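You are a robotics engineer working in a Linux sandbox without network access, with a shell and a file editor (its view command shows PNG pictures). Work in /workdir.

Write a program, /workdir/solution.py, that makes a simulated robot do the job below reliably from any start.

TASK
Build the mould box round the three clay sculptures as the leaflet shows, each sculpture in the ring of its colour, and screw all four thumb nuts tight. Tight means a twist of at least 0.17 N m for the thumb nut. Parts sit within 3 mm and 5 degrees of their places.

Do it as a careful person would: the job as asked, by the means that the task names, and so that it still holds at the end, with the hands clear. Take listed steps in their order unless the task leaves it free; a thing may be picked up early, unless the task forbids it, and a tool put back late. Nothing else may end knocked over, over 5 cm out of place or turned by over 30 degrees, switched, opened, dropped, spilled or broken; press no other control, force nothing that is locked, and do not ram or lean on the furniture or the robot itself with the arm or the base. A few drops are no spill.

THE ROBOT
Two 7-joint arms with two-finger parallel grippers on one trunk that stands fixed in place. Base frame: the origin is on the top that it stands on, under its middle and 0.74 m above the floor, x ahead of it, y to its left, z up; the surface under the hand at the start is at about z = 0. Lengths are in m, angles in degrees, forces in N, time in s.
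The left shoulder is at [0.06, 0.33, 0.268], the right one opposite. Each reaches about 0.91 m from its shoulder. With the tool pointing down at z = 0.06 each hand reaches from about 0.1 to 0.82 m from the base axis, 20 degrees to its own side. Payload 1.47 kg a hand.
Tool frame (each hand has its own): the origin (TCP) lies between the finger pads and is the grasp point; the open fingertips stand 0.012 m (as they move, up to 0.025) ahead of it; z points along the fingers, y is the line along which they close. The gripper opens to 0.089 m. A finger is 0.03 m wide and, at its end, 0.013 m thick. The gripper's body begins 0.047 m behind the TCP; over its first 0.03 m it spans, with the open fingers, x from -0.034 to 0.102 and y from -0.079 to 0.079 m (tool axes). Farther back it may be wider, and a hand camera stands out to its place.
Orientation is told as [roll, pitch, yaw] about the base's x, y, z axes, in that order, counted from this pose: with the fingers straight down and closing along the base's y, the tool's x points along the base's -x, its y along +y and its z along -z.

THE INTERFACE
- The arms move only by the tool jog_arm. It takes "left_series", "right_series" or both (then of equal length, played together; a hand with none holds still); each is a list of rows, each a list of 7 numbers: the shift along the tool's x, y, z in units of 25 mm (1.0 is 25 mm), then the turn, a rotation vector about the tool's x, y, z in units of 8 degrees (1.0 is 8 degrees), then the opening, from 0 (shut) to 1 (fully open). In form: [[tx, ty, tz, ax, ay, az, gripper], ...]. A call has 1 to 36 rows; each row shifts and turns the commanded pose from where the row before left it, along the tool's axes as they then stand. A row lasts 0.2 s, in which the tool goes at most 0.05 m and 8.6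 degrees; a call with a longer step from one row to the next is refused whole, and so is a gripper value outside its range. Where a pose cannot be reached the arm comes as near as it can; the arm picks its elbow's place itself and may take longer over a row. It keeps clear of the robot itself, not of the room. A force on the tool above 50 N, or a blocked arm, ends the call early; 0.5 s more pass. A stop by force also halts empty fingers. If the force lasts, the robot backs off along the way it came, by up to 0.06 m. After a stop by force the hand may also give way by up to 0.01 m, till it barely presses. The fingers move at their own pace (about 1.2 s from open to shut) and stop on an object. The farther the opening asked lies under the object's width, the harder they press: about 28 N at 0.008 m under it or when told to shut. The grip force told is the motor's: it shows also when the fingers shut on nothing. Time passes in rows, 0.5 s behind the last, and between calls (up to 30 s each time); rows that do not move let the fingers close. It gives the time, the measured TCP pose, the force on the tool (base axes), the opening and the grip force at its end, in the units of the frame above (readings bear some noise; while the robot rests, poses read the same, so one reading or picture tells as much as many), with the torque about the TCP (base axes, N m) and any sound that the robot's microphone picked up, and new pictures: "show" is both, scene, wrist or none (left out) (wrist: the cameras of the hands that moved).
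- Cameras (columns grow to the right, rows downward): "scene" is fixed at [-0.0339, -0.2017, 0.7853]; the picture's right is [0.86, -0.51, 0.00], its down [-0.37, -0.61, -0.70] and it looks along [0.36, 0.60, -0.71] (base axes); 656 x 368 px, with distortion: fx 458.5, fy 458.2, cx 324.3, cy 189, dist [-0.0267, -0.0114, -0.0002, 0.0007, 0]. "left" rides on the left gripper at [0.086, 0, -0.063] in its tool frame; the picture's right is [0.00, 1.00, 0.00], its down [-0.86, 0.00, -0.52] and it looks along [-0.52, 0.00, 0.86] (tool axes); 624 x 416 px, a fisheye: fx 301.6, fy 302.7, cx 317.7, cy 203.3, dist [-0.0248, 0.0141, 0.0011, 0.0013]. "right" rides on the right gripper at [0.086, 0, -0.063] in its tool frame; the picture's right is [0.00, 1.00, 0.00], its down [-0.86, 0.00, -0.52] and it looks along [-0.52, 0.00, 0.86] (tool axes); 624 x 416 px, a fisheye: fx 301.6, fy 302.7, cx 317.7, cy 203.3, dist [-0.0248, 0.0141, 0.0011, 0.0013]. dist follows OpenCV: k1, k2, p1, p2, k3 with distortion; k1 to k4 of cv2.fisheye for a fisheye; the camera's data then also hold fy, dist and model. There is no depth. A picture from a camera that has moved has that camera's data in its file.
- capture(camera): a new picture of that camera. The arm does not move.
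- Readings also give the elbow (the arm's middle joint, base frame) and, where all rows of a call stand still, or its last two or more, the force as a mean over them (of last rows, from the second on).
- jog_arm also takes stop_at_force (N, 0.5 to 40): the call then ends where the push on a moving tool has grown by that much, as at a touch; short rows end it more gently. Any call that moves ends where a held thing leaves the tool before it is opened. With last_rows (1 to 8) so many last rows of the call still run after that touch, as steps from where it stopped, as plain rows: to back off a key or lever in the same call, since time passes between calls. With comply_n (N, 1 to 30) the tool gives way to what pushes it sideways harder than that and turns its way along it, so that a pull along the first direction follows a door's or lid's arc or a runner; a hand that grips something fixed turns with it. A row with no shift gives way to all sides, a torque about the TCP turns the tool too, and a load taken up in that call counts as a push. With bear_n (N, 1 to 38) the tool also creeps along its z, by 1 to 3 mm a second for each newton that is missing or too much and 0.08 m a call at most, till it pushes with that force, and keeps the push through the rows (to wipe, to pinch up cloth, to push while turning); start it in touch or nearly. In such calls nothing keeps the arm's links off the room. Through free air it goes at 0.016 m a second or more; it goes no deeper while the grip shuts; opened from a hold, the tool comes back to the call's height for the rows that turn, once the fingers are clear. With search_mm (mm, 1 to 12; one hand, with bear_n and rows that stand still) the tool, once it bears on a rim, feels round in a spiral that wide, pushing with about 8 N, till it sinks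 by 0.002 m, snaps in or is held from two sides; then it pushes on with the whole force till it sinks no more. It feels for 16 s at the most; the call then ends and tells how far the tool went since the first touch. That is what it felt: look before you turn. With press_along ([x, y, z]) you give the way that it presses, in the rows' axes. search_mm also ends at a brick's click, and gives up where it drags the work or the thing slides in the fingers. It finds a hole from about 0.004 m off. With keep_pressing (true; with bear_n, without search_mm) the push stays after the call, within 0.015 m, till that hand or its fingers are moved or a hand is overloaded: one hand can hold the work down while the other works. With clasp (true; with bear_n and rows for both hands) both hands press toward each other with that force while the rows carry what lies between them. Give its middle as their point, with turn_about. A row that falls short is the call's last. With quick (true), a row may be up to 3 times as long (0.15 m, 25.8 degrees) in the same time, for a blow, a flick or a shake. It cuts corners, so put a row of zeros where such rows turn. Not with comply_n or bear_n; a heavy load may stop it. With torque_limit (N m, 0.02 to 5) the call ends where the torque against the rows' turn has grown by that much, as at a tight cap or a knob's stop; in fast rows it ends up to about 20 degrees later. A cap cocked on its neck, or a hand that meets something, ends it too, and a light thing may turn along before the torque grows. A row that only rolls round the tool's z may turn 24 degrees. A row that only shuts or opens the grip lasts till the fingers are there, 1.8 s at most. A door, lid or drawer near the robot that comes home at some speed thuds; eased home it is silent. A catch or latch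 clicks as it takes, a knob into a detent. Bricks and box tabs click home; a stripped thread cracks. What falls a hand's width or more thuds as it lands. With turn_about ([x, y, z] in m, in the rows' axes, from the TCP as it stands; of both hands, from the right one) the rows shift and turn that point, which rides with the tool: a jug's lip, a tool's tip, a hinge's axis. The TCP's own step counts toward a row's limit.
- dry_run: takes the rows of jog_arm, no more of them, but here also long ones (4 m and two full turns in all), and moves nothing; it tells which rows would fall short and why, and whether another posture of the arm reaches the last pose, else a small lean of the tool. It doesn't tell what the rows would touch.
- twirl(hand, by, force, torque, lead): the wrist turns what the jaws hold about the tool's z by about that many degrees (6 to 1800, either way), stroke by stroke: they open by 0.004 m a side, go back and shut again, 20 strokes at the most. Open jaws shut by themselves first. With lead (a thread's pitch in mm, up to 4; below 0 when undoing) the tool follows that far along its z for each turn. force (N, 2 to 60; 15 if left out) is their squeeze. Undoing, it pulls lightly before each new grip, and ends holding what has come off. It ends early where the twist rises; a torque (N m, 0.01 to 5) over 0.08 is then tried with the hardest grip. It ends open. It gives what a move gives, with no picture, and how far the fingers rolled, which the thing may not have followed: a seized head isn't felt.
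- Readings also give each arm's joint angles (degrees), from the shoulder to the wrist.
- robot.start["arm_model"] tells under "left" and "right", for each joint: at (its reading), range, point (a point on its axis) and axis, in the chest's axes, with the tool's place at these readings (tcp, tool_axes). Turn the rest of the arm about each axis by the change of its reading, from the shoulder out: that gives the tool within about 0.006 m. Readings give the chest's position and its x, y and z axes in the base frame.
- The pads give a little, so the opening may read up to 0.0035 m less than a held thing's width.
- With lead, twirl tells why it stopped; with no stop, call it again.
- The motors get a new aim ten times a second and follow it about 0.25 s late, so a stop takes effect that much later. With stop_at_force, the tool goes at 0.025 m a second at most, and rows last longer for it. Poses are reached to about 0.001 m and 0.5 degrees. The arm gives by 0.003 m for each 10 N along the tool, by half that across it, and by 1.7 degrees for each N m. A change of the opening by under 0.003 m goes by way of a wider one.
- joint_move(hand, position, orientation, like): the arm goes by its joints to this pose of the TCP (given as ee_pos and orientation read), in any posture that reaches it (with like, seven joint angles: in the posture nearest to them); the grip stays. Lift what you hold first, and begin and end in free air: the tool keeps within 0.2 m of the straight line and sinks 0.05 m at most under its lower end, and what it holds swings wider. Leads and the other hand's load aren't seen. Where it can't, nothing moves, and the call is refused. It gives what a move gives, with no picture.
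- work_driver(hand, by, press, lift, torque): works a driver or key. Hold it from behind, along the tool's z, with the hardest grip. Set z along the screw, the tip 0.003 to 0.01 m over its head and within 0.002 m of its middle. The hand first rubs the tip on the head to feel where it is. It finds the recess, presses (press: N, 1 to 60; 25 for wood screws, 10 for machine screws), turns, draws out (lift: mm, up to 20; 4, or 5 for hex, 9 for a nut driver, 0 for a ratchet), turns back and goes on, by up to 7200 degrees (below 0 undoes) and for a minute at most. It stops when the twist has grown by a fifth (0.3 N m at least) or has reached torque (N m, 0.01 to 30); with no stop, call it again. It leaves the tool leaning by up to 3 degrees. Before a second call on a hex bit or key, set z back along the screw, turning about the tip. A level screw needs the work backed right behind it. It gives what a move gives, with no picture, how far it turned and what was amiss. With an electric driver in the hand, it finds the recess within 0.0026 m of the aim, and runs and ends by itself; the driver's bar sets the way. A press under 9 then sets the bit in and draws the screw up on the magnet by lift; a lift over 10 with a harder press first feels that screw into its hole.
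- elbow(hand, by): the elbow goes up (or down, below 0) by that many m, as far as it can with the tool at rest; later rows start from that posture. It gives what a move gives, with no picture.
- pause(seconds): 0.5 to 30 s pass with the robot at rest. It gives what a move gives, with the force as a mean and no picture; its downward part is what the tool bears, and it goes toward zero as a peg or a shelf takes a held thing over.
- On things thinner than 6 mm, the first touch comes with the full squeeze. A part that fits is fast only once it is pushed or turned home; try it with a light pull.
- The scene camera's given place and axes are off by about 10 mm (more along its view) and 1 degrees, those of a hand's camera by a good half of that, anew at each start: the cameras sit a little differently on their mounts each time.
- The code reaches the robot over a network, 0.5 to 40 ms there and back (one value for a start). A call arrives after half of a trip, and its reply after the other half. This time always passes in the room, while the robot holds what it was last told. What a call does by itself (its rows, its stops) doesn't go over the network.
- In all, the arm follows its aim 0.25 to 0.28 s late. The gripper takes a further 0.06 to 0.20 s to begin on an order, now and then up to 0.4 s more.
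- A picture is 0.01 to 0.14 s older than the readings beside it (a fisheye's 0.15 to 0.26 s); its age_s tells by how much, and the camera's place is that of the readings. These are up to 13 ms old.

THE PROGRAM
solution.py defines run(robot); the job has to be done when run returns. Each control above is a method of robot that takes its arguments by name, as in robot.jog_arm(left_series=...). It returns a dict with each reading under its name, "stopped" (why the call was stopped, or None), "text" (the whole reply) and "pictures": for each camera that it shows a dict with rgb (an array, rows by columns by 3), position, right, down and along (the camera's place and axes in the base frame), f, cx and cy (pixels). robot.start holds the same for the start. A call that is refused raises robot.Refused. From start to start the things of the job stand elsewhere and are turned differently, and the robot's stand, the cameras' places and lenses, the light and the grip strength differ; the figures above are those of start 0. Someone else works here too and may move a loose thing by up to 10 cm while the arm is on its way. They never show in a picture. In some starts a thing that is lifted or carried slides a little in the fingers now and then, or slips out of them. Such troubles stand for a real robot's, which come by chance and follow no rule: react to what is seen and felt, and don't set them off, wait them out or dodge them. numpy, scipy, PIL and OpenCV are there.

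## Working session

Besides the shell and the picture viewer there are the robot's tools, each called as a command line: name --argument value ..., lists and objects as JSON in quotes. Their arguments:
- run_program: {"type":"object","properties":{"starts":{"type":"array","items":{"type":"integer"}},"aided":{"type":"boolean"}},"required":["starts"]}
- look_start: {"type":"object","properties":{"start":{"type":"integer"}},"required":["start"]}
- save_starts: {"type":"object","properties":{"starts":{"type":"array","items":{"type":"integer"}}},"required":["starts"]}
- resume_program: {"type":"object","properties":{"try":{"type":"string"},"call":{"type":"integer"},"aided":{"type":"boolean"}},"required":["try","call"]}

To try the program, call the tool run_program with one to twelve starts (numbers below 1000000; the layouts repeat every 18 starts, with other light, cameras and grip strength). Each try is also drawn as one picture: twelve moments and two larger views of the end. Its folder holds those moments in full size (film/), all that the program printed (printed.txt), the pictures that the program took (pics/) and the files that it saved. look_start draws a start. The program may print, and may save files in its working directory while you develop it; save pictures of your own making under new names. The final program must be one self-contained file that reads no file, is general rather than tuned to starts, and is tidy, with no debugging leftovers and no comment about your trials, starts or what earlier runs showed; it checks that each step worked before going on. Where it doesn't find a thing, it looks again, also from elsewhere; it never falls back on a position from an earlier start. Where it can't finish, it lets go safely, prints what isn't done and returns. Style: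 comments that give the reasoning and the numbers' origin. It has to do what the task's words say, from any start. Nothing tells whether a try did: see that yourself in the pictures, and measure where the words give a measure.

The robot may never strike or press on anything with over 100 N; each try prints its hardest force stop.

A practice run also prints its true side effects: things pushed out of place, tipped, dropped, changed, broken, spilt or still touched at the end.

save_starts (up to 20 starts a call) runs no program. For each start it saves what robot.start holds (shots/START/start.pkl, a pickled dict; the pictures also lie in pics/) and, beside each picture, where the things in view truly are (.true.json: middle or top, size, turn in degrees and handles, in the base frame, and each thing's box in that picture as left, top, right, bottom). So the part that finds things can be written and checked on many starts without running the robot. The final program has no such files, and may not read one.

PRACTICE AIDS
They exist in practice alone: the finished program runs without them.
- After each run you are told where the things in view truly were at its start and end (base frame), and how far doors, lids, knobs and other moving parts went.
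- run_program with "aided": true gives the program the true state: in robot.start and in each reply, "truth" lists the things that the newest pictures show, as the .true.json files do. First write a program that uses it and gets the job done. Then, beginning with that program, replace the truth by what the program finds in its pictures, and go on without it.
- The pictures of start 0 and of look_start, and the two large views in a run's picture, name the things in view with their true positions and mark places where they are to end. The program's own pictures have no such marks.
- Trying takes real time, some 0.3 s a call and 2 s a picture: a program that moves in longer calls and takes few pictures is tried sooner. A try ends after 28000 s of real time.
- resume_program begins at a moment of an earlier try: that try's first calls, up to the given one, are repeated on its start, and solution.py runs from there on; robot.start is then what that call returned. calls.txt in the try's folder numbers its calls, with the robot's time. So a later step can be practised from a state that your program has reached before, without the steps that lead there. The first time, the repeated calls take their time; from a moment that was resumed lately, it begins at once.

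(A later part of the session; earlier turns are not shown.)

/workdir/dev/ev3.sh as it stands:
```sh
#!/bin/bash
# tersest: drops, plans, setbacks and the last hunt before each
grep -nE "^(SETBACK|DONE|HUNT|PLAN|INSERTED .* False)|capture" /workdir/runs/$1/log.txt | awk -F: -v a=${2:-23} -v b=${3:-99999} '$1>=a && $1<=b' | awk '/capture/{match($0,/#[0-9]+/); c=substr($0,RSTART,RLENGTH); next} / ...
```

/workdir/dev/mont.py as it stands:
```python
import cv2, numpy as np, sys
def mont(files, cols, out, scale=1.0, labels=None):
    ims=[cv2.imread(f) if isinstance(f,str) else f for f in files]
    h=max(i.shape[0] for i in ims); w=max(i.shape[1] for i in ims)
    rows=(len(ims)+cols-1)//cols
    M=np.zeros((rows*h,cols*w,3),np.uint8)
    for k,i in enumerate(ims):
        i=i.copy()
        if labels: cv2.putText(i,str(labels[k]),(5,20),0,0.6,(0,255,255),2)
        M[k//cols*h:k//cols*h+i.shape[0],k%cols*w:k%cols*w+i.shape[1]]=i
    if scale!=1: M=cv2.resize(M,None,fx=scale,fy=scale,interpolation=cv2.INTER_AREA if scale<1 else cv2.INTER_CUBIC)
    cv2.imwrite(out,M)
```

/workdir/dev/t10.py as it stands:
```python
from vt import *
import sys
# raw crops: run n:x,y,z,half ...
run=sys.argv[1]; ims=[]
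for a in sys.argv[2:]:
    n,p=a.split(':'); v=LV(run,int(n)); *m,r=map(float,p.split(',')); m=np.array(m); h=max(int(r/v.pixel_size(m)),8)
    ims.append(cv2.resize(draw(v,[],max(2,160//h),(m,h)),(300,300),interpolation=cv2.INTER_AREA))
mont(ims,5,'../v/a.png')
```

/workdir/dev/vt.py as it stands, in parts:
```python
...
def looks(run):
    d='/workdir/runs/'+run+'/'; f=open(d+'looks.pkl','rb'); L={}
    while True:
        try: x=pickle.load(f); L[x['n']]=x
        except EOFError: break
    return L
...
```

run_program --starts '[75,70,72]' --aided true

```text
start 75: the program ran to its end; ended at 2082 s after 1225 calls; force stops 0; side effects: none; picture: runs/037_start75/film.png
truly, at the start (base frame, m): mould box base middle [0.292, 0.422, 0.057], turned -87.0 degrees; clay cottage middle [0.151, 0.262, 0.028], turned -56.0 degrees; clay pumpkin middle [0.167, 0.185, 0.017], turned -62.0 degrees; clay acorn middle [0.215, 0.117, 0.019], turned -77.0 degrees; corner post middle [0.413, 0.268, 0.048], turned -90.0 degrees; corner post middle [0.413, 0.216, 0.048], turned -90.0 degrees; corner post middle [0.413, 0.164, 0.048], turned -90.0 degrees; corner post middle [0.413, 0.112, 0.048], turned -90.0 degrees; short wall middle [0.175, 0.644, 0.045], turned -69.0 degrees; short wall middle [0.215, 0.659, 0.045], turned -69.0 degrees; long wall middle [0.254, 0.674, 0.045], turned -69.0 degrees; long wall middle [0.293, 0.689, 0.045], turned -69.0 degrees; clamp frame middle [0.456, 0.671, 0.018], turned -84.0 degrees; pouring funnel middle [0.283, 0.225, 0.039], turned -90.0 degrees; depth pin middle [0.283, 0.145, 0.031], turned -90.0 degrees; thumb nut middle [0.35, 0.274, 0.015], turned -90.0 degrees
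truly, at the end (base frame, m): mould box base middle [0.292, 0.422, 0.057], turned -87.0 degrees; clay cottage middle [0.151, 0.262, 0.028], turned -56.0 degrees; clay pumpkin middle [0.167, 0.185, 0.017], turned -62.0 degrees; clay acorn middle [0.215, 0.117, 0.019], turned -77.0 degrees; corner post middle [0.413, 0.268, 0.048], turned -90.0 degrees; corner post middle [0.413, 0.216, 0.048], turned -90.0 degrees; corner post middle [0.413, 0.164, 0.048], turned -90.0 degrees; corner post middle [0.413, 0.112, 0.048], turned -90.0 degrees; short wall middle [0.173, 0.638, 0.045], turned 112.0 degrees; short wall middle [0.209, 0.654, 0.045], turned -68.0 degrees; long wall middle [0.248, 0.671, 0.045], turned -68.0 degrees; long wall middle [0.116, -0.143, 0.003], turned 19.0 degrees; clamp frame middle [0.478, 0.679, 0.018], turned -99.0 degrees; pouring funnel middle [0.283, 0.225, 0.039], turned -90.0 degrees; depth pin middle [0.283, 0.145, 0.031], turned -90.0 degrees; thumb nut middle [0.35, 0.274, 0.015], turned -90.0 degrees
short wall: DROP up 56 side 2.4
short wall: no way was found to grip the short wall
short wall: no way was found to grip the short wall
short wall: no way was found to grip the short wall
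short wall: no way was found to grip the short wall
ok 0 516
long wall: DROP up 63 side 3.6
long wall: no way was found to grip the long wall
ok 3 662
short wall: DROP up 22 side -3.3
ok 0 736
long wall: DROP up 41 side -2.1
long wall: no way was found to grip the long wall
long wall: no way was found to grip the long wall
long wall: no way was found to grip the long wall
long wall: no way was found to grip the long wall
long wall: no way was found to grip the long wall
ok 3 1218
short wall: DROP up 61 side 3.1
short wall: no way was found to grip the short wall
short wall: no way was found to grip the short wall
short wall: no way was found to grip the short wall
short wall: no way was found to grip the short wall
ok 0 1680
long wall: DROP up 75 side -3.1
long wall: no way was found to grip the long wall
long wall: no way was found to grip the long wall
long wall: no way was found to grip the long wall
long wall: stopped in row 14 (left hand): the held thing left the tool; the commanded pose is now the measured one
long wall: stopped in row 15 (left hand): the held thing left the tool; the commanded pose is now the measured one
long wall: out of reach
LOST the long wall could not be fitted

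start 70: the program ran to its end; ended at 1719 s after 958 calls; force stops 0; side effects: none; picture: runs/037_start70/film.png
truly, at the start (base frame, m): mould box base middle [0.327, 0.435, 0.057], turned -85.0 degrees; clay cottage middle [0.161, 0.263, 0.028], turned -86.0 degrees; clay pumpkin middle [0.235, 0.21, 0.017], turned -56.0 degrees; clay acorn middle [0.215, 0.088, 0.019], turned -87.0 degrees; corner post middle [0.443, 0.285, 0.048], turned -88.0 degrees; corner post middle [0.445, 0.233, 0.048], turned -88.0 degrees; corner post middle [0.447, 0.182, 0.048], turned -88.0 degrees; corner post middle [0.449, 0.13, 0.048], turned -88.0 degrees; short wall middle [0.118, 0.722, 0.045], turned -123.0 degrees; short wall middle [0.153, 0.7, 0.045], turned -123.0 degrees; long wall middle [0.188, 0.677, 0.045], turned -123.0 degrees; long wall middle [0.224, 0.654, 0.045], turned -123.0 degrees; clamp frame middle [0.413, 0.697, 0.018], turned -119.0 degrees; pouring funnel middle [0.315, 0.238, 0.039], turned -88.0 degrees; depth pin middle [0.318, 0.158, 0.031], turned -88.0 degrees; thumb nut middle [0.38, 0.289, 0.015], turned -88.0 degrees
truly, at the end (base frame, m): mould box base middle [0.327, 0.435, 0.057], turned -85.0 degrees; clay cottage middle [0.161, 0.263, 0.028], turned -86.0 degrees; clay pumpkin middle [0.235, 0.21, 0.017], turned -56.0 degrees; clay acorn middle [0.215, 0.088, 0.019], turned -87.0 degrees; corner post middle [0.443, 0.285, 0.048], turned -88.0 degrees; corner post middle [0.445, 0.233, 0.048], turned -88.0 degrees; corner post middle [0.447, 0.182, 0.048], turned -88.0 degrees; corner post middle [0.449, 0.13, 0.048], turned -88.0 degrees; short wall middle [0.168, -0.134, 0.003], turned -81.0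 degrees; short wall middle [0.169, 0.707, 0.045], turned -125.0 degrees; long wall middle [0.203, 0.682, 0.045], turned -125.0 degrees; long wall middle [0.234, 0.658, 0.045], turned -125.0 degrees; clamp frame middle [0.413, 0.697, 0.018], turned -119.0 degrees; pouring funnel middle [0.315, 0.238, 0.039], turned -88.0 degrees; depth pin middle [0.318, 0.158, 0.031], turned -88.0 degrees; thumb nut middle [0.38, 0.289, 0.015], turned -88.0 degrees
short wall: DROP up 45 side 3.0
short wall: no way was found to grip the short wall
short wall: the grip on the short wall is 52 mm wide
ok 0 492
long wall: DROP up 53 side 3.6
long wall: no way was found to grip the long wall
ok 3 654
short wall: DROP up 63 side 2.6
short wall: no way was found to grip the short wall
short wall: the short wall does not go into its place
short wall: no way was found to grip the short wall
short wall: the short wall does not go into its place
short wall: no way was found to grip the short wall
short wall: no way was found to grip the short wall
short wall: no way was found to grip the short wall
LOST the short wall could not be fitted

start 72: the program ran to its end; ended at 898 s after 506 calls; force stops 0; side effects: none; picture: runs/037_start72/film.png
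truly, at the start (base frame, m): mould box base middle [0.265, 0.441, 0.057], turned -92.0 degrees; clay cottage middle [0.208, 0.282, 0.028], turned -103.0 degrees; clay pumpkin middle [0.102, 0.194, 0.017], turned -81.0 degrees; clay acorn middle [0.168, 0.142, 0.019], turned -71.0 degrees; corner post middle [0.447, 0.272, 0.048], turned -99.0 degrees; corner post middle [0.439, 0.221, 0.048], turned -99.0 degrees; corner post middle [0.431, 0.17, 0.048], turned -99.0 degrees; corner post middle [0.422, 0.118, 0.048], turned -99.0 degrees; short wall middle [0.112, 0.708, 0.045], turned -118.0 degrees; short wall middle [0.149, 0.688, 0.045], turned -118.0 degrees; long wall middle [0.186, 0.668, 0.045], turned -118.0 degrees; long wall middle [0.223, 0.648, 0.045], turned -118.0 degrees; clamp frame middle [0.427, 0.683, 0.018], turned -106.0 degrees; pouring funnel middle [0.312, 0.25, 0.039], turned -99.0 degrees; depth pin middle [0.299, 0.172, 0.031], turned -99.0 degrees; thumb nut middle [0.386, 0.288, 0.015], turned -99.0 degrees
truly, at the end (base frame, m): mould box base middle [0.265, 0.441, 0.057], turned -92.0 degrees; clay cottage middle [0.208, 0.282, 0.028], turned -103.0 degrees; clay pumpkin middle [0.102, 0.194, 0.017], turned -81.0 degrees; clay acorn middle [0.168, 0.142, 0.019], turned -71.0 degrees; corner post middle [0.447, 0.272, 0.048], turned -99.0 degrees; corner post middle [0.439, 0.221, 0.048], turned -99.0 degrees; corner post middle [0.431, 0.17, 0.048], turned -99.0 degrees; corner post middle [0.422, 0.118, 0.048], turned -99.0 degrees; short wall middle [0.113, 0.708, 0.045], turned -118.0 degrees; short wall middle [0.15, 0.688, 0.045], turned -118.0 degrees; long wall middle [0.187, 0.668, 0.045], turned -118.0 degrees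; long wall middle [0.303, 0.669, 0.003], turned -119.0 degrees; clamp frame middle [0.43, 0.682, 0.018], turned -105.0 degrees; pouring funnel middle [0.312, 0.25, 0.039], turned -99.0 degrees; depth pin middle [0.299, 0.172, 0.031], turned -99.0 degrees; thumb nut middle [0.386, 0.288, 0.015], turned -99.0 degrees
short wall: DROP up 48 side 2.7
short wall: no way was found to grip the short wall
short wall: no way was found to grip the short wall
short wall: no way was found to grip the short wall
short wall: no way was found to grip the short wall
short wall: no way was found to grip the short wall
ok 0 501
long wall: DROP up 41 side -3.2
long wall: no way was found to grip the long wall
long wall: no way was found to grip the long wall
long wall: no way was found to grip the long wall
long wall: no way was found to grip the long wall
long wall: no way was found to grip the long wall
long wall: no way was found to grip the long wall
long wall: no way was found to grip the long wall
LOST the long wall could not be fitted
```

```bash
cd /workdir/dev; for s in 75 70 72; do W=112 ./ev3.sh 037_start$s 1 | grep -v "no way$\|prop_up False" | sed 's/PLAN //'; echo; done
```

```text
24:short cost 0 goal 5 21 [334 70 88 -139 0 0 0] [334 70 88 -139 0 0 0]
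39:!! DROP up 56 side 2
76:HUNT True short [144 631 16] y-68 t 68 | 111 #57
79:shoves 51 35 [165 708 50] [-19 -72 0] False 4
125:HUNT True short [132 612 12] y111 t 73 | 105 #86
128:shoves 51 30 [202 572 46] [-43 25 0] False 5
210:HUNT True short [128 612 2] y111 t 90 | 90 #143
213:shoves 52 39 [100 570 32] [-55 -95 0] True 4
260:HUNT True short [128 589 2] y107 t 90 | 90 #175
263:shoves 52 39 [128 659 26] [-0 -75 0] False 4
305:HUNT True short [103 585 2] y107 t 89 | 90 #204
306:short cost 17 AIR 80 89 [288 83 18 -155 -1 0 0] [278 -30 326 -60 0 -0 0]
341:short cost 1 goal 5 21 [297 -36 348 -234 0 -0 0] [334 70 88 -138 0 0 0]
389:DONE True short 516s
390:long cost 1 goal 5 21 [428 57 88 -126 0 0 0] [428 57 88 -126 0 0 0]
407:!! DROP up 63 side 3
442:HUNT True long [272 682 51] y-68 t 34 | 34 #310
465:prop_up True
499:HUNT True long [255 676 59] y-68 t 0 | 0 #348
500:long cost 8 goal 5 21 [414 63 114 -132 0 0 0] [441 60 100 -128 0 0 0]
538:DONE True long 662s
539:short cost 0 goal 5 21 [332 70 88 -139 0 0 0] [332 70 88 -139 0 0 0]
554:!! DROP up 22 side -3
585:short cost 0 goal 5 21 [333 70 88 -138 0 0 0] [333 70 88 -138 0 0 0]
623:DONE True short 736s
624:long cost 1 goal 5 21 [428 57 88 -125 0 0 0] [428 57 88 -125 0 0 0]
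639:!! DROP up 41 side -2
674:HUNT True long [323 700 15] y-68 t 69 | 110 #473
677:shoves 26 13 [348 611 46] [-8 29 0] False 2
725:HUNT True long [324 721 13] y-70 t 73 | 107 #504
728:shoves 24 12 [324 623 46] [0 30 0] False 2
772:HUNT True long [336 702 13 ] y111 t 72 | 106 #533
775:shoves 18 9 [369 618 32] [-11 28 -0] False 1
819:HUNT True long [328 722 13] y-68 t 72 | 106 #562
822:shoves 16 8 [362 637 32] [-11 28 -0] False 1
866:HUNT True long [332 735 2] y-68 t 89 | 90 #592
869:shoves 23 15 [324 746 32] [25 43 0] True 2
915:HUNT True long [346 770 2] y103 t 89 | 90 #623
916:long cost 38 REST tilt 90 80 89 [566 61 18 -317 -0 -0 0] [467 -80 19 -266 0 -0 0]
952:long cost 15 AIR 80 89 [467 -80 19 -266 0 -0 0] [256 -20 326 -250 0 -0 0]
986:long cost 2 goal 5 21 [282 -31 351 -239 0 -0 0] [431 57 88 -125 0 0 0]
1036:DONE True long 1218s
1037:short cost 0 goal 5 21 [332 70 88 -139 0 0 0] [331 70 88 -139 0 0 0]
1056:!! DROP up 61 side 3
1091:HUNT True short [144 628 15 ] y111 t 70 | 110 #759
1094:shoves 51 35 [197 576 46] [-53 53 0] False 4
1137:HUNT True short [141 629 14] y111 t 70 | 109 #788
1140:shoves 51 35 [193 578 46] [-53 53 0] False 4
1189:HUNT True short [130 612 2] y-68 t 89 | 90 #820
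1192:shoves 52 38 [96 671 26] [37 -65 0] False 4
1237:HUNT True short [134 600 2] y111 t 89 | 90 #850
1240:shoves 51 39 [103 603 32] [-50 0 0] True 3
1283:HUNT True short [88 602 2] y-68 t 90 | 90 #880
1288:short cost 40 REST tilt 90 80 89 [246 81 18 -149 -0 -0 0] [484 -80 19 -258 -0 0 0]
1323:short cost 16 AIR 80 89 [485 -81 19 -258 -0 0 0] [278 -30 326 -240 0 -0 0]
1361:short cost 2 goal 5 21 [296 -35 356 -235 1 0 0] [331 70 88 -139 0 0 0]
1412:DONE True short 1680s
1413:long cost 1 goal 5 21 [422 57 88 -125 0 0 0] [422 57 88 -125 0 0 0]
1428:!! DROP up 75 side -3
1463:HUNT True long [333 703 13] y111 t 73 | 74 #1025
1466:shoves 34 17 [367 618 32] [-11 28 -0] False 3
1514:HUNT True long [331 724 12] y111 t 74 | 75 #1056
1517:shoves 44 23 [364 639 31] [-11 28 -0] False 4
1565:HUNT True long [332 726 2] y112 t 90 | 90 #1087
1568:shoves 33 22 [366 740 31] [28 11 0] True 3
1612:HUNT True long [353 738 2] y110 t 90 | 90 #1117
1613:long cost 16 AIR 80 89 [537 59 18 -309 -0 0 0] [256 -20 326 -250 -0 0 0]
1628:!! row 14 : the held thing left the tool
1683:HUNT True long [358 748 2] y105 t 90 | 90 #1165
1687:long cost 40 REST tilt 91 80 89 [552 59 18 -314 0 0 0] [465 -81 19 -264 -0 0 0]
1723:long cost 16 AIR 80 89 [466 -81 19 -264 -0 0 0] [256 -20 326 -250 0 -0 0]
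1737:!! row 15 : the held thing left the tool
1756:HUNT True long [117 -143 2] y19 t 90 | 90 #1222
1758:!! out of reach
1759:DONE LOST the long could not be fitted

24:short cost 0 goal 5 21 [396 82 88 -204 0 0 0] [396 82 88 -204 0 0 0]
41:!! DROP up 45 side 3
96:HUNT True short [85 742 15] y-122 t 70 | 109 #70
99:shoves 52 30 [134 791 46] [-53 -53 0] False 5
145:HUNT True short [6 740 2] y147 t 89 | 90 #99
146:short cost 16 AIR 80 89 [395 94 19 -126 -1 1 0] [278 -30 326 -240 0 0 0]
161:!! the grip on the short is 52 mm wide
238:HUNT True short [-10 728 2] y-123 t 89 | 90 #158
239:short cost 37 REST tilt 89 80 89 [428 97 18 -221 -1 0 0] [461 -82 19 -161 -1 -0 0]
271:short cost 16 AIR 80 89 [461 -82 19 -161 -1 -0 0] [278 -30 326 -60 -0 0 0]
306:short cost 3 goal 5 21 [291 -36 343 -233 6 4 0] [398 82 88 -204 3 7 0]
363:DONE True short 492s
364:long cost 0 goal 5 21 [362 63 88 -186 0 0 0] [362 63 88 -186 0 0 0]
383:!! DROP up 53 side 3
420:HUNT True long [206 665 51] y-122 t 33 | 34 #296
443:prop_up True
479:HUNT True long [194 673 59] y-123 t 2 | 3 #334
480:long cost 8 goal 5 21 [393 68 114 -191 -2 1 0] [386 63 100 -186 0 0 0]
512:DONE True long 654s
513:short cost 0 goal 5 21 [392 81 88 -204 0 0 0] [394 81 88 -204 0 0 0]
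530:!! DROP up 63 side 2
585:HUNT True short [145 701 55] y-122 t 27 | 28 #407
606:prop_up True
642:HUNT True short [153 696 59] y57 t 0 | 0 #444
643:short cost 7 goal 5 21 [401 75 114 -197 -0 0 0] [408 78 100 -201 0 0 0]
677:INSERTED short False [-2 3 8 ]
692:INSERTED short False [0 1 12]
711:INSERTED short False [1 0 12 ]
732:INSERTED short False [-0 1 7 ]
733:!! the short does not go into its place
754:INSERTED short False [0 -0 11]
775:INSERTED short False [-0 0 10]
796:INSERTED short False [1 0 10]
818:INSERTED short False [-1 1 9]
819:!! the short does not go into its place
893:HUNT True short [160 694 44] y-123 t 4 | 4 #614
896:shoves 51 33 [116 645 70] [60 92 0] False 4
941:HUNT True short [70 546 39] y89 t 0 | 0 #643
942:short cost 1 goal 5 21 [217 87 82 -177 0 0 0] [402 78 88 -204 0 0 0]
969:INSERTED short False [-0 0 14]
988:INSERTED short False [0 1 14]
1003:INSERTED short False [0 1 16]
1022:INSERTED short False [-0 2 16]
1023:!! the short does not go into its place
1042:INSERTED short False [-1 -1 15]
1061:INSERTED short False [1 -0 15]
1080:INSERTED short False [-0 1 14]
1099:INSERTED short False [2 0 14]
1100:!! the short does not go into its place
1109:!! out of reach
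1146:HUNT True short [148 -130 40] y-89 t 2 | 0 #777
1255:shoves 52 26 [165 -194 42] [-8 29 0] False 6
1310:HUNT True short [178 -129 13] y-83 t 74 | 76 #921
1313:shoves 52 26 [237 -114 44] [-29 -8 0] False 5
1358:HUNT True short [168 -134 3] y99 t 90 | 90 #942
1372:DONE LOST the short could not be fitted

24:short cost 0 goal 5 21 [382 82 88 -200 0 0 0] [382 82 88 -200 0 0 0]
45:!! DROP up 48 side 2
82:HUNT True short [80 727 14] y-118 t 70 | 109 #60
85:shoves 51 30 [130 777 46] [-53 -53 0] False 5
135:HUNT True short [46 707 2] y57 t 90 | 90 #91
138:shoves 52 36 [36 634 26] [0 50 0] False 3
189:HUNT True short [46 715 2] y-121 t 90 | 90 #123
192:shoves 52 36 [37 643 26] [0 50 0] False 4
241:HUNT True short [31 700 2] y55 t 89 | 90 #154
244:shoves 52 31 [31 620 26] [0 30 0] False 4
292:HUNT True short [23 683 2] y58 t 89 | 90 #184
295:shoves 52 29 [45 605 26] [-8 29 0] False 4
343:HUNT True short [19 723 2] y65 t 90 | 90 #214
344:short cost 15 AIR 80 89 [369 98 18 -213 -0 0 0] [278 -30 326 -240 0 0 0]
379:short cost 1 goal 5 21 [297 -36 352 -235 -0 -0 0] [383 82 88 -201 0 0 0]
430:DONE True short 501s
431:long cost 0 goal 5 21 [358 63 88 -181 0 0 0] [358 63 88 -181 0 0 0]
448:!! DROP up 41 side -3
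485:HUNT True long [260 629 14] y61 t 72 | 108 #322
488:shoves 30 16 [240 638 55] [26 -14 -0] True 2
536:HUNT True long [270 624 12] y-118 t 74 | 105 #353
539:shoves 19 12 [214 588 52] [26 15 0] True 2
589:HUNT True long [274 625 2] y61 t 89 | 90 #385
592:shoves 9 9 [305 666 32] [21 21 0] True 1
638:HUNT True long [291 643 2] y-118 t 90 | 90 #415
641:shoves 8 5 [316 735 26] [-8 -29 0] False 1
690:HUNT True long [289 635 2] y62 t 90 | 90 #446
693:shoves 3 3 [281 599 32] [8 29 0] True 0
739:HUNT True long [296 659 2] y-117 t 90 | 90 #476
742:shoves 14 7 [339 740 26] [-14 -27 0] False 1
787:HUNT True long [303 670 2] y60 t 89 | 90 #505
789:DONE LOST the long could not be fitted
```

```bash
cd /workdir/runs; for s in 75 72; do echo == $s; awk '/^HUNT/{h=$0} /^PLAN shoves/{match(h,/wall \[[^]]*\] yaw [-0-9.]+ tilt [0-9]+/); print substr(h,RSTART+5,RLENGTH-5); f=1} f && /jog_a/ && (/stop_a=2.2/||/bear_n/){print "     from", p; print "   ", $4,$5,$6,$7,$8,$9, substr($0,index($0," F[")); f=0} /jog_a/{match($0,/p\[[^]]*\]/); p=substr($0,RSTART,RLENGTH)} f && /capture/{print "     (no push)",p; f=0}' 037_start$s/log.txt | tr -s ' ' | paste - - - 2>/dev/null | sed 's/stop_a=//; s/ o\[[^\t]* F\[/ F[/; s/T[-0-9.]* w[0-9.]*//' | cut -c1-190; done
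```

```text
== 75
[144.9 631.1 16.2] yaw -68.9 tilt 68	 from p[164.4 708.5 50.3]	 L16 2.2 p[146.3 636.3 50.1] F[ 0. 0.8 -0.2]  
[132.8 612.4 12.6] yaw 111.2 tilt 73	 from p[202.6 572.9 45.6]	 L11 2.2 p[159.3 599.1 46.6] F[ 0.2 -1.1 -0.7]  
[128.5 612.7 2.4] yaw 111.0 tilt 90	 from p[119.2 680.4 26.6]	 L23 2.2 p[118.5 656.5 26.2] F[ 0.2 -0.3 0.9]  STOP row 6 : force 
[128.4 589.1 2.3] yaw 107.6 tilt 90	 from p[ 96.1 581.2 29.2]	 L30 bear_n=2.5 14.0 p[ 67.5 573.6 F[ 0.5 -0.4 1.7]  
[323.7 700.5 15.2] yaw -68.6 tilt 69	 from p[347.4 609.5 45.8]	 L7 2.2 p[340.3 639.3 46.4] F[ 0.2 -1.1 -0.3]  
[324.3 721.9 13.9] yaw -70.3 tilt 73	 from p[293.3 807.7 38.9]	 L7 2.2 p[302.7 778.9 40.5] F[ 0.7 -0.3 0.4]  
[336. 702.8 13. ] yaw 111.5 tilt 72	 from p[373. 618. 32.]	 L7 2.2 p[357.6 642.7 32.7] F[ 0.2 -1.3 0.3]  
[328.6 722.1 13.1] yaw -68.6 tilt 72	 from p[316.8 671.6 50.5]	 L30 bear_n=2.5 14.0 p[317.6 702.1 43.6] F[ 1.2 -0.2 2.1]  
[332. 735.1 2.4] yaw -68.6 tilt 89	 from p[323.9 746.3 29.3]	 L31 bear_n=2.5 14.0 p[348.4 789.5 29.4] F[ 0.1 -0.1 2.1]  
[144.9 628.3 15. ] yaw 111.5 tilt 70	 from p[196.9 577.2 45.1]	 L16 2.2 p[194.2 579.1 44.3] F[-0.4 0.6 0.8]  STOP row 3 : force 
[141.3 629.9 14.6] yaw 111.5 tilt 70	 from p[151.7 705.7 46.1]	 L16 2.2 p[133.1 633.2 45.6] F[-0.2 -0.3 -0.2]  
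[130.1 612.6 2.8] yaw -68.3 tilt 89	 from p[ 96.9 671.7 27.1]	 L16 2.2 p[105.9 655.6 26.9] F[-0.2 -0.1 -0.3]  STOP row 6 : force 
[134.8 600.8 2.7] yaw 111.5 tilt 89	 from p[102.9 604.5 29.5]	 L30 bear_n=2.5 14.0 p[ 52.8 604.8 F[1.4 0.5 2.7]  
[333.7 703.2 13.1] yaw 111.4 tilt 73	 from p[366.6 617.2 32.3]	 L7 2.2 p[355.1 644.3 32.4] F[-0.3 -0.6 0.7]  
[331. 724.5 12.2] yaw 111.4 tilt 74	 from p[332.5 623.7 46.3]	 L7 2.2 p[331.8 656.7 46.3] F[-0.1 0.4 -0.8]  
[332. 726.7 2.1] yaw 112.3 tilt 90	 from p[367.4 740.9 29.4]	 L30 bear_n=2.5 14.0 p[394.7 752.8 29.3] F[-1.3 -0.8 2.2]  
== 72
[ 80.1 727.8 14.8] yaw -118.4 tilt 70	 from p[129.9 777.6 46.3]	 L16 2.2 p[ 76.8 724. 46.3] F[ 0.1 0.3 -0.2]  
[ 46. 707.4 2.2] yaw 57.3 tilt 90	 from p[ 35.5 633.2 25.9]	 L11 2.2 p[ 36.2 643.8 25.8] F[ 0. 0.4 -0.2]  STOP row 4 : force 
[ 46.7 715.2 2.6] yaw -121.5 tilt 90	 from p[ 93.6 764.5 25.5]	 L16 2.2 p[ 74.5 743.8 27. F[0.4 0.6 0.4]  STOP row 8 : force 
[ 31. 700.6 2.4] yaw 55.2 tilt 89	 from p[ 64.8 759.4 26. ]	 L7 2.2 p[ 49.3 733.4 26.5] F[-1.5 -0.7 0.8]  
[ 23.8 683.1 2.5] yaw 58.7 tilt 89	 from p[ 23.8 603.9 25.2]	 L11 2.2 p[ 24.2 654. 26.4] F[-0.2 0.5 1.7]  
[260.5 629.7 14.1] yaw 61.6 tilt 72	 from p[240.2 638.4 50.7]	 L31 bear_n=2.5 14.0 p[267. 623.6 42.1] F[-0.7 0.2 2.5]  
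[270.2 624.9 12.6] yaw -118.2 tilt 74	 from p[213. 587.3 49.5]	 L30 bear_n=2.5 14.0 p[239.6 602.7 40.7] F[-0.2 -0.7 -0.3]  
[274.3 625.9 2.5] yaw 61.7 tilt 89	 from p[304.6 666. 29.4]	 L30 bear_n=2.5 14.0 p[326.5 687.2 29.2] F[0.2 0.8 0. ]  
[291.7 643.2 2.7] yaw -118.1 tilt 90	 from p[317.4 735.4 26.6]	 L7 2.2 p[314.2 721.5 27.4] F[ 0.9 -0.2 -0.4]  STOP row 5 : force 
[289.5 635.5 2.8] yaw 62.5 tilt 90	 from p[282.8 598.8 29.2]	 L30 bear_n=2.5 14.0 p[289.9 627.5 29.3] F[ 0.8 -2. 2.8]  
[296.7 659.4 2.4] yaw -117.6 tilt 90	 from p[251.2 580.9 26.1]	 L7 2.2 p[257.1 591.2 24.5] F[0.1 0.4 0.9]  STOP row 4 : force 
```

```bash
cd /workdir/dev; python3 t10.py 037_start72 57:80,727,14,110 88:46,707,2,110 151:31,700,2,110 319:260,629,14,120 502:303,670,2,120 2>&1 | tail -3; python3 - <<'E'
from vt import *
print(sorted(looks('037_start72'))[8:])
E
```

```text
[42, 45, 48, 51, 54, 57, 60, 73, 76, 79, 82, 85, 88, 91, 105, 108, 111, 114, 117, 120, 123, 136, 139, 142, 145, 148, 151, 154, 166, 169, 172, 175, 178, 181, 184, 196, 199, 202, 205, 208, 211, 214, 217, 225, 228, 248, 270, 273, 283, 286, 289, 304, 307, 310, 313, 316, 319, 322, 335, 338, 341, 344, 347, 350, 353, 367, 370, 373, 376, 379, 382, 385, 397, 400, 403, 406, 409, 412, 415, 428, 431, 434, 437, 440, 443, 446, 458, 461, 464, 467, 470, 473, 476, 487, 490, 493, 496, 499, 502, 505]
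```

```bash
cd /workdir/dev; python3 t10.py 037_start72 57:80,727,14,130 88:46,707,2,130 151:31,700,2,130 319:260,629,14,140 502:303,670,2,140; cp ../v/a.png ../v/b.png;  python3 - <<'E'
from vt import *
print([n for n in sorted(looks('037_start75')) if 40<n<215 or 460<n<630])
E
```

```text
[42, 45, 48, 51, 54, 57, 68, 71, 74, 77, 80, 83, 86, 98, 101, 104, 107, 110, 113, 116, 119, 122, 125, 128, 131, 134, 137, 140, 143, 157, 160, 163, 166, 169, 172, 175, 186, 189, 192, 195, 198, 201, 204, 207, 461, 464, 467, 470, 473, 486, 489, 492, 495, 498, 501, 504, 515, 518, 521, 524, 527, 530, 533, 544, 547, 550, 553, 556, 559, 562, 574, 577, 580, 583, 586, 589, 592, 605, 608, 611, 614, 617, 620, 623, 626]
```

View /workdir/v/b.png

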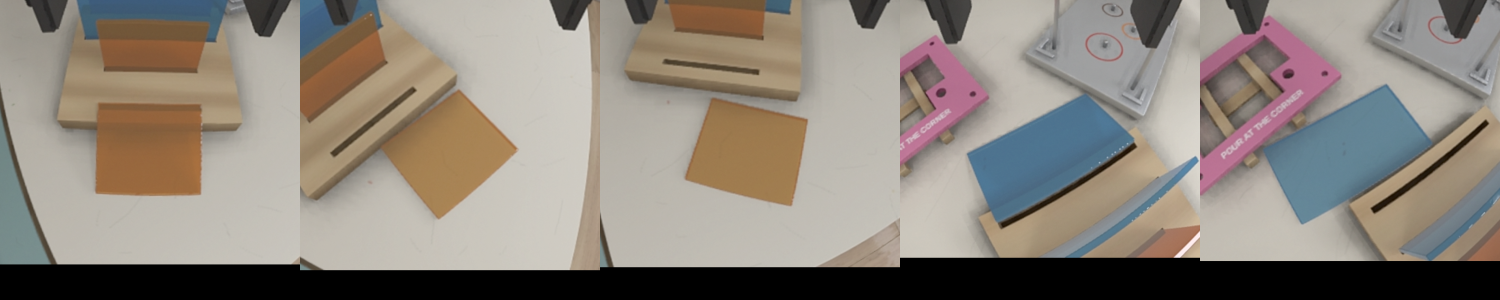

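```bash
cd /workdir/runs; sed -n '1613,1628p;1723,1737p' 037_start75/log.txt | grep -v "miss\|capture" | cut -c1-170; echo; sed -n '952,968p' 037_start75/log.txt | grep -v "miss\|capture" | cut -c1-170; echo;  sed -n '146,161p' 037_start70/log.txt | grep -v "miss\|capture" | cut -c1-170
```

```text
PLAN long wall cost 16.7 AIR 80 89 [ 537.   59.   18. -309.   -0.    0.    0.] [ 256.  -20.  326. -250.   -0.    0.    0.]
  #1119 1915s jog_a L36 p[333.  792.4 128.1] o[  0.   -0.2 110.4] F[-0.   0.3 -0. ] T0.0 w88.8  
  #1120 1916s jog_a L2 p[333.1 792.4 128.3] o[  0.   -0.2 110.4] F[-0.  -0.2 -0. ] T0.0 w88.8  
refit True 1.00/152 long wall [353.5 738.6   2.4] yaw 110.6 tilt 90.0 | err [-0.5 -0.4 -0.6] yaw 111.0 tilt 90
  #1122 1921s jog_a L13 stop_a=7.0 p[333.  793.7  24.1] o[  0.   -0.2 110.4] F[1.  1.1 0.1] T-0.01 w88.8  
  #1123 1922s jog_a L3 stop_a=7.0 p[333.3 791.   19.4] o[  0.   -0.2 110.4] F[-0.5 -0.1 -0.2] T-0.03 w88.8  
  #1124 1923s jog_a L3 stop_a=7.0 p[332.9 793.1  18.1] o[  0.   -0.2 110.4] F[-0.6 -0.1  0.7] T0.03 w88.8  
  #1125 1924s jog_a L3 stop_a=7.0 p[333.2 793.3  14.7] o[  0.   -0.2 110.4] F[ 0.6  0.3 -0.2] T-0.04 w88.8  
  #1126 1926s jog_a L1 p[333.2 793.2  16.1] o[  0.   -0.3 110.4] F[-0.5 -0.5  2.7] T-0.02 w79.4  
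  #1128 1929s jog_a L36 p[391.3 716.8 171.1] o[ -0.1  -0.5 107.6] F[ 0.5 -1.   0. ] T0.01 w5.7 STOP row 14 : the held thing left the tool 
SETBACK stopped in row 14 (left hand): the held thing left the tool; the commanded pose is now the measured one
PLAN long wall cost 16.2 AIR 80 89 [ 466.  -81.   19. -264.   -0.    0.    0.] [ 256.  -20.  326. -250.    0.   -0.    0.]
  #1201 2042s jog_a L7 p[ 132.2 -128.9  130.5] o[ 0.5  0.1 15.5] F[ 0.1 -0.4 -0.6] T-0.01 w88.9  
refit True 1.00/156 long wall [  80.6 -144.5    3.1] yaw 15.5 tilt 90.5 | err [ 0.6 -0.5  0.1] yaw 15.0 tilt 90
  #1203 2047s jog_a L13 stop_a=7.0 p[ 134.4 -128.5   25.1] o[ 0.5  0.1 15.5] F[-0.4  0.2 -0.5] T0.05 w88.9  
  #1204 2048s jog_a L3 stop_a=7.0 p[ 137.  -129.8   21.7] o[ 0.5  0.1 15.5] F[-0.5 -0.4  1. ] T0.0 w88.9  
  #1205 2049s jog_a L3 stop_a=7.0 p[ 136.7 -128.6   19. ] o[ 0.5  0.1 15.5] F[-0.4 -0.2  0. ] T-0.03 w88.9  
  #1206 2050s jog_a L3 stop_a=7.0 p[ 136.4 -129.2   16.1] o[ 0.5  0.1 15.5] F[ 0.5 -0.5  0.3] T-0.02 w88.9  
  #1207 2052s jog_a L1 p[ 136.5 -129.6   16.6] o[ 0.5  0.2 15.5] F[-0.4  0.9  2.1] T0.03 w79.7  
  #1209 2056s jog_a L32 p[241.7 -60.5 175.2] o[ 0.5  0.5 34. ] F[3.7 1.9 0.1] T0.03 w1.7 STOP row 15 : the held thing left the tool {'heard': 'thud'}
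SETBACK stopped in row 15 (left hand): the held thing left the tool; the commanded pose is now the measured one

PLAN long wall cost 15.1 AIR 80 89 [ 467.  -80.   19. -266.    0.   -0.    0.] [ 256.  -20.  326. -250.    0.   -0.    0.]
  #653 1120s jog_a L7 p[ 139.7 -128.9  131.2] o[-0.6 -0.1 13.8] F[ 0.2 -0.  -0.3] T0.0 w89.1  
refit True 1.00/152 long wall [  83.2 -144.     2.8] yaw 13.4 tilt 89.7 | err [ 0.2 -0.  -0.2] yaw -167.0 tilt 90
  #655 1125s jog_a L13 stop_a=7.0 p[ 139.5 -132.2   23.1] o[-0.5 -0.1 13.4] F[-0.5  0.   0.7] T0.01 w89.1  
  #656 1126s jog_a L3 stop_a=7.0 p[ 139.2 -130.7   23.3] o[-0.5 -0.1 13.4] F[ 0.1  0.4 -0.1] T0.04 w89.1  
  #657 1128s jog_a L4 stop_a=7.0 p[ 139.5 -130.7   15.4] o[-0.5 -0.1 13.4] F[-0.5  0.2  0.2] T-0.02 w89.1  
  #658 1129s jog_a L1 p[ 139.4 -130.8   16.1] o[-0.3 -0.1 13.3] F[-0.2  0.6  2.3] T-0.03 w79.6  
  #660 1136s jog_a L32 p[370.4 241.8 173.3] o[ 0.1 -0.2 90. ] F[-0.2  0.3 -0.7] T0.01 w79.6  
  #663 1138s jog_a L7 p[301.3 241.9 172.6] o[ 0.1  0.1 90.1] F[-0.1 -0.1 -0.7] T-0.03 w79.6  
held ['0.44/122', '0.99/125', '0.99/125', '0.99/125', '0.99/125'] moved [-0.6  0.5  5.9] [-0.1 -3.7  0.2] long wall [300.9 184.6 153.6] yaw 89.9 tilt 90.3 | err [-0.1  0.
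  #665 1140s jog_a L4 p[302.  243.9 325.2] o[-0.1  3.8 90.1] F[ 0.3 -0.5 -0.6] T-0.03 w79.6  

PLAN short wall cost 16.1 AIR 80 89 [ 395.   94.   19. -126.   -1.    1.    0.] [ 278.  -30.  326. -240.    0.    0.    0.]
  #101 194s jog_a L11 p[ 31.6 725.7 128.5] o[ -0.5  -1.  -32.4] F[ 0.4  0.2 -0.4] T0.03 w88.4  
refit True 0.50/163 short wall [  7.3 740.9   2.5] yaw 147.3 tilt 89.6 | err [ 7.3  1.9 -0.5] yaw -122.0 tilt 90
  #103 199s jog_a L13 stop_a=7.0 p[ 32.  724.9  23. ] o[ -0.5  -1.  -32.4] F[ 0.3 -0.4  0. ] T-0.04 w88.4  
  #104 200s jog_a L3 stop_a=7.0 p[ 34.5 724.6  22.1] o[ -0.5  -1.  -32.4] F[ 0.2  0.7 -0.4] T0.02 w88.4  
  #105 201s jog_a L3 stop_a=7.0 p[ 33.7 723.   19.7] o[ -0.5  -1.  -32.4] F[ 0.1 -0.1 -0.5] T0.0 w88.4  
  #106 202s jog_a L3 stop_a=7.0 p[ 32.5 724.2  17. ] o[ -0.5  -1.  -32.4] F[ 0.1 -0.7  0.9] T-0.02 w88.7  
  #107 203s jog_a L2 stop_a=7.0 p[ 33.6 724.6  16.5] o[ -0.7  -0.9 -32.4] F[-1.2 -1.5  3.8] T-0.01 w88.7  
  #108 206s jog_a L1 p[ 33.7 730.7  27.5] o[  0.   -0.3 -32.4] F[-0.1 -1.  15.1] T0.0 w52.3  
SETBACK the grip on the short wall is 52 mm wide
```

```bash
cd /workdir/dev; ls; wc -l src/*; cat mk.sh; cat ed.py
```

```text
ba1.py
ba2.py
ba3.py
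ba4.py
cal1.pkl
cal2.pkl
cfg.sh
col.py
devlib.py
drops.py
e1.py
e1b.py
e2.py
e3.py
e4.py
e5.py
e6.py
e7.py
ed.py
ev.sh
ev2.sh
ev3.sh
geo.py
lib0.py
ln.sh
meas.py
mk.sh
mont.py
mounts.pkl
pf.py
pf2.py
pf3.py
pf4.py
pf5.py
recal.py
res.py
rs.sh
slips.py
spy.py
src
src_015
src_020
src_023
src_033
src_034
t1.py
t10.py
t11.py
t12.py
t13.py
t14.py
t15.py
t16.py
t17.py
t18.py
t19.py
t2.py
t20.py
t21.py
t22.py
t23.py
t24.py
t25.py
t26.py
t3.py
t4.py
t5.py
t6.py
t7.py
t8.py
t9.py
vt.py
w.py
w2.py
w3.py
x1.py
x2.py
x3.py
x4.py
x5.py
   147 src/a_geom.py
   371 src/b_kit.py
   425 src/c_view.py
   306 src/d_hand.py
   178 src/e_plan.py
   227 src/f_scene.py
   620 src/g_job.py
  2274 total
#!/bin/bash
# mk.sh [dev files...] : no argument = clean build
cd /workdir/dev; cat src/[a-g]_*.py "$@" > ../solution.py; python3 -m py_compile ../solution.py
def sub(f,a,b,n=1):
    f=f if '.' in f else __import__('glob').glob(f'/workdir/dev/src/{f}_*.py')[0]
    s=open(f).read(); assert s.count(a)>=1,(f,a); assert n==0 or s.count(a)==1,('many',f,a); open(f,'w').write(s.replace(a,b))
def between(f,a,b,new):
    f=f if '.' in f else __import__('glob').glob(f'/workdir/dev/src/{f}_*.py')[0]
    s=open(f).read(); i=s.index(a); j=s.index(b,i) if b else len(s); open(f,'w').write(s[:i]+new+s[j:])
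```

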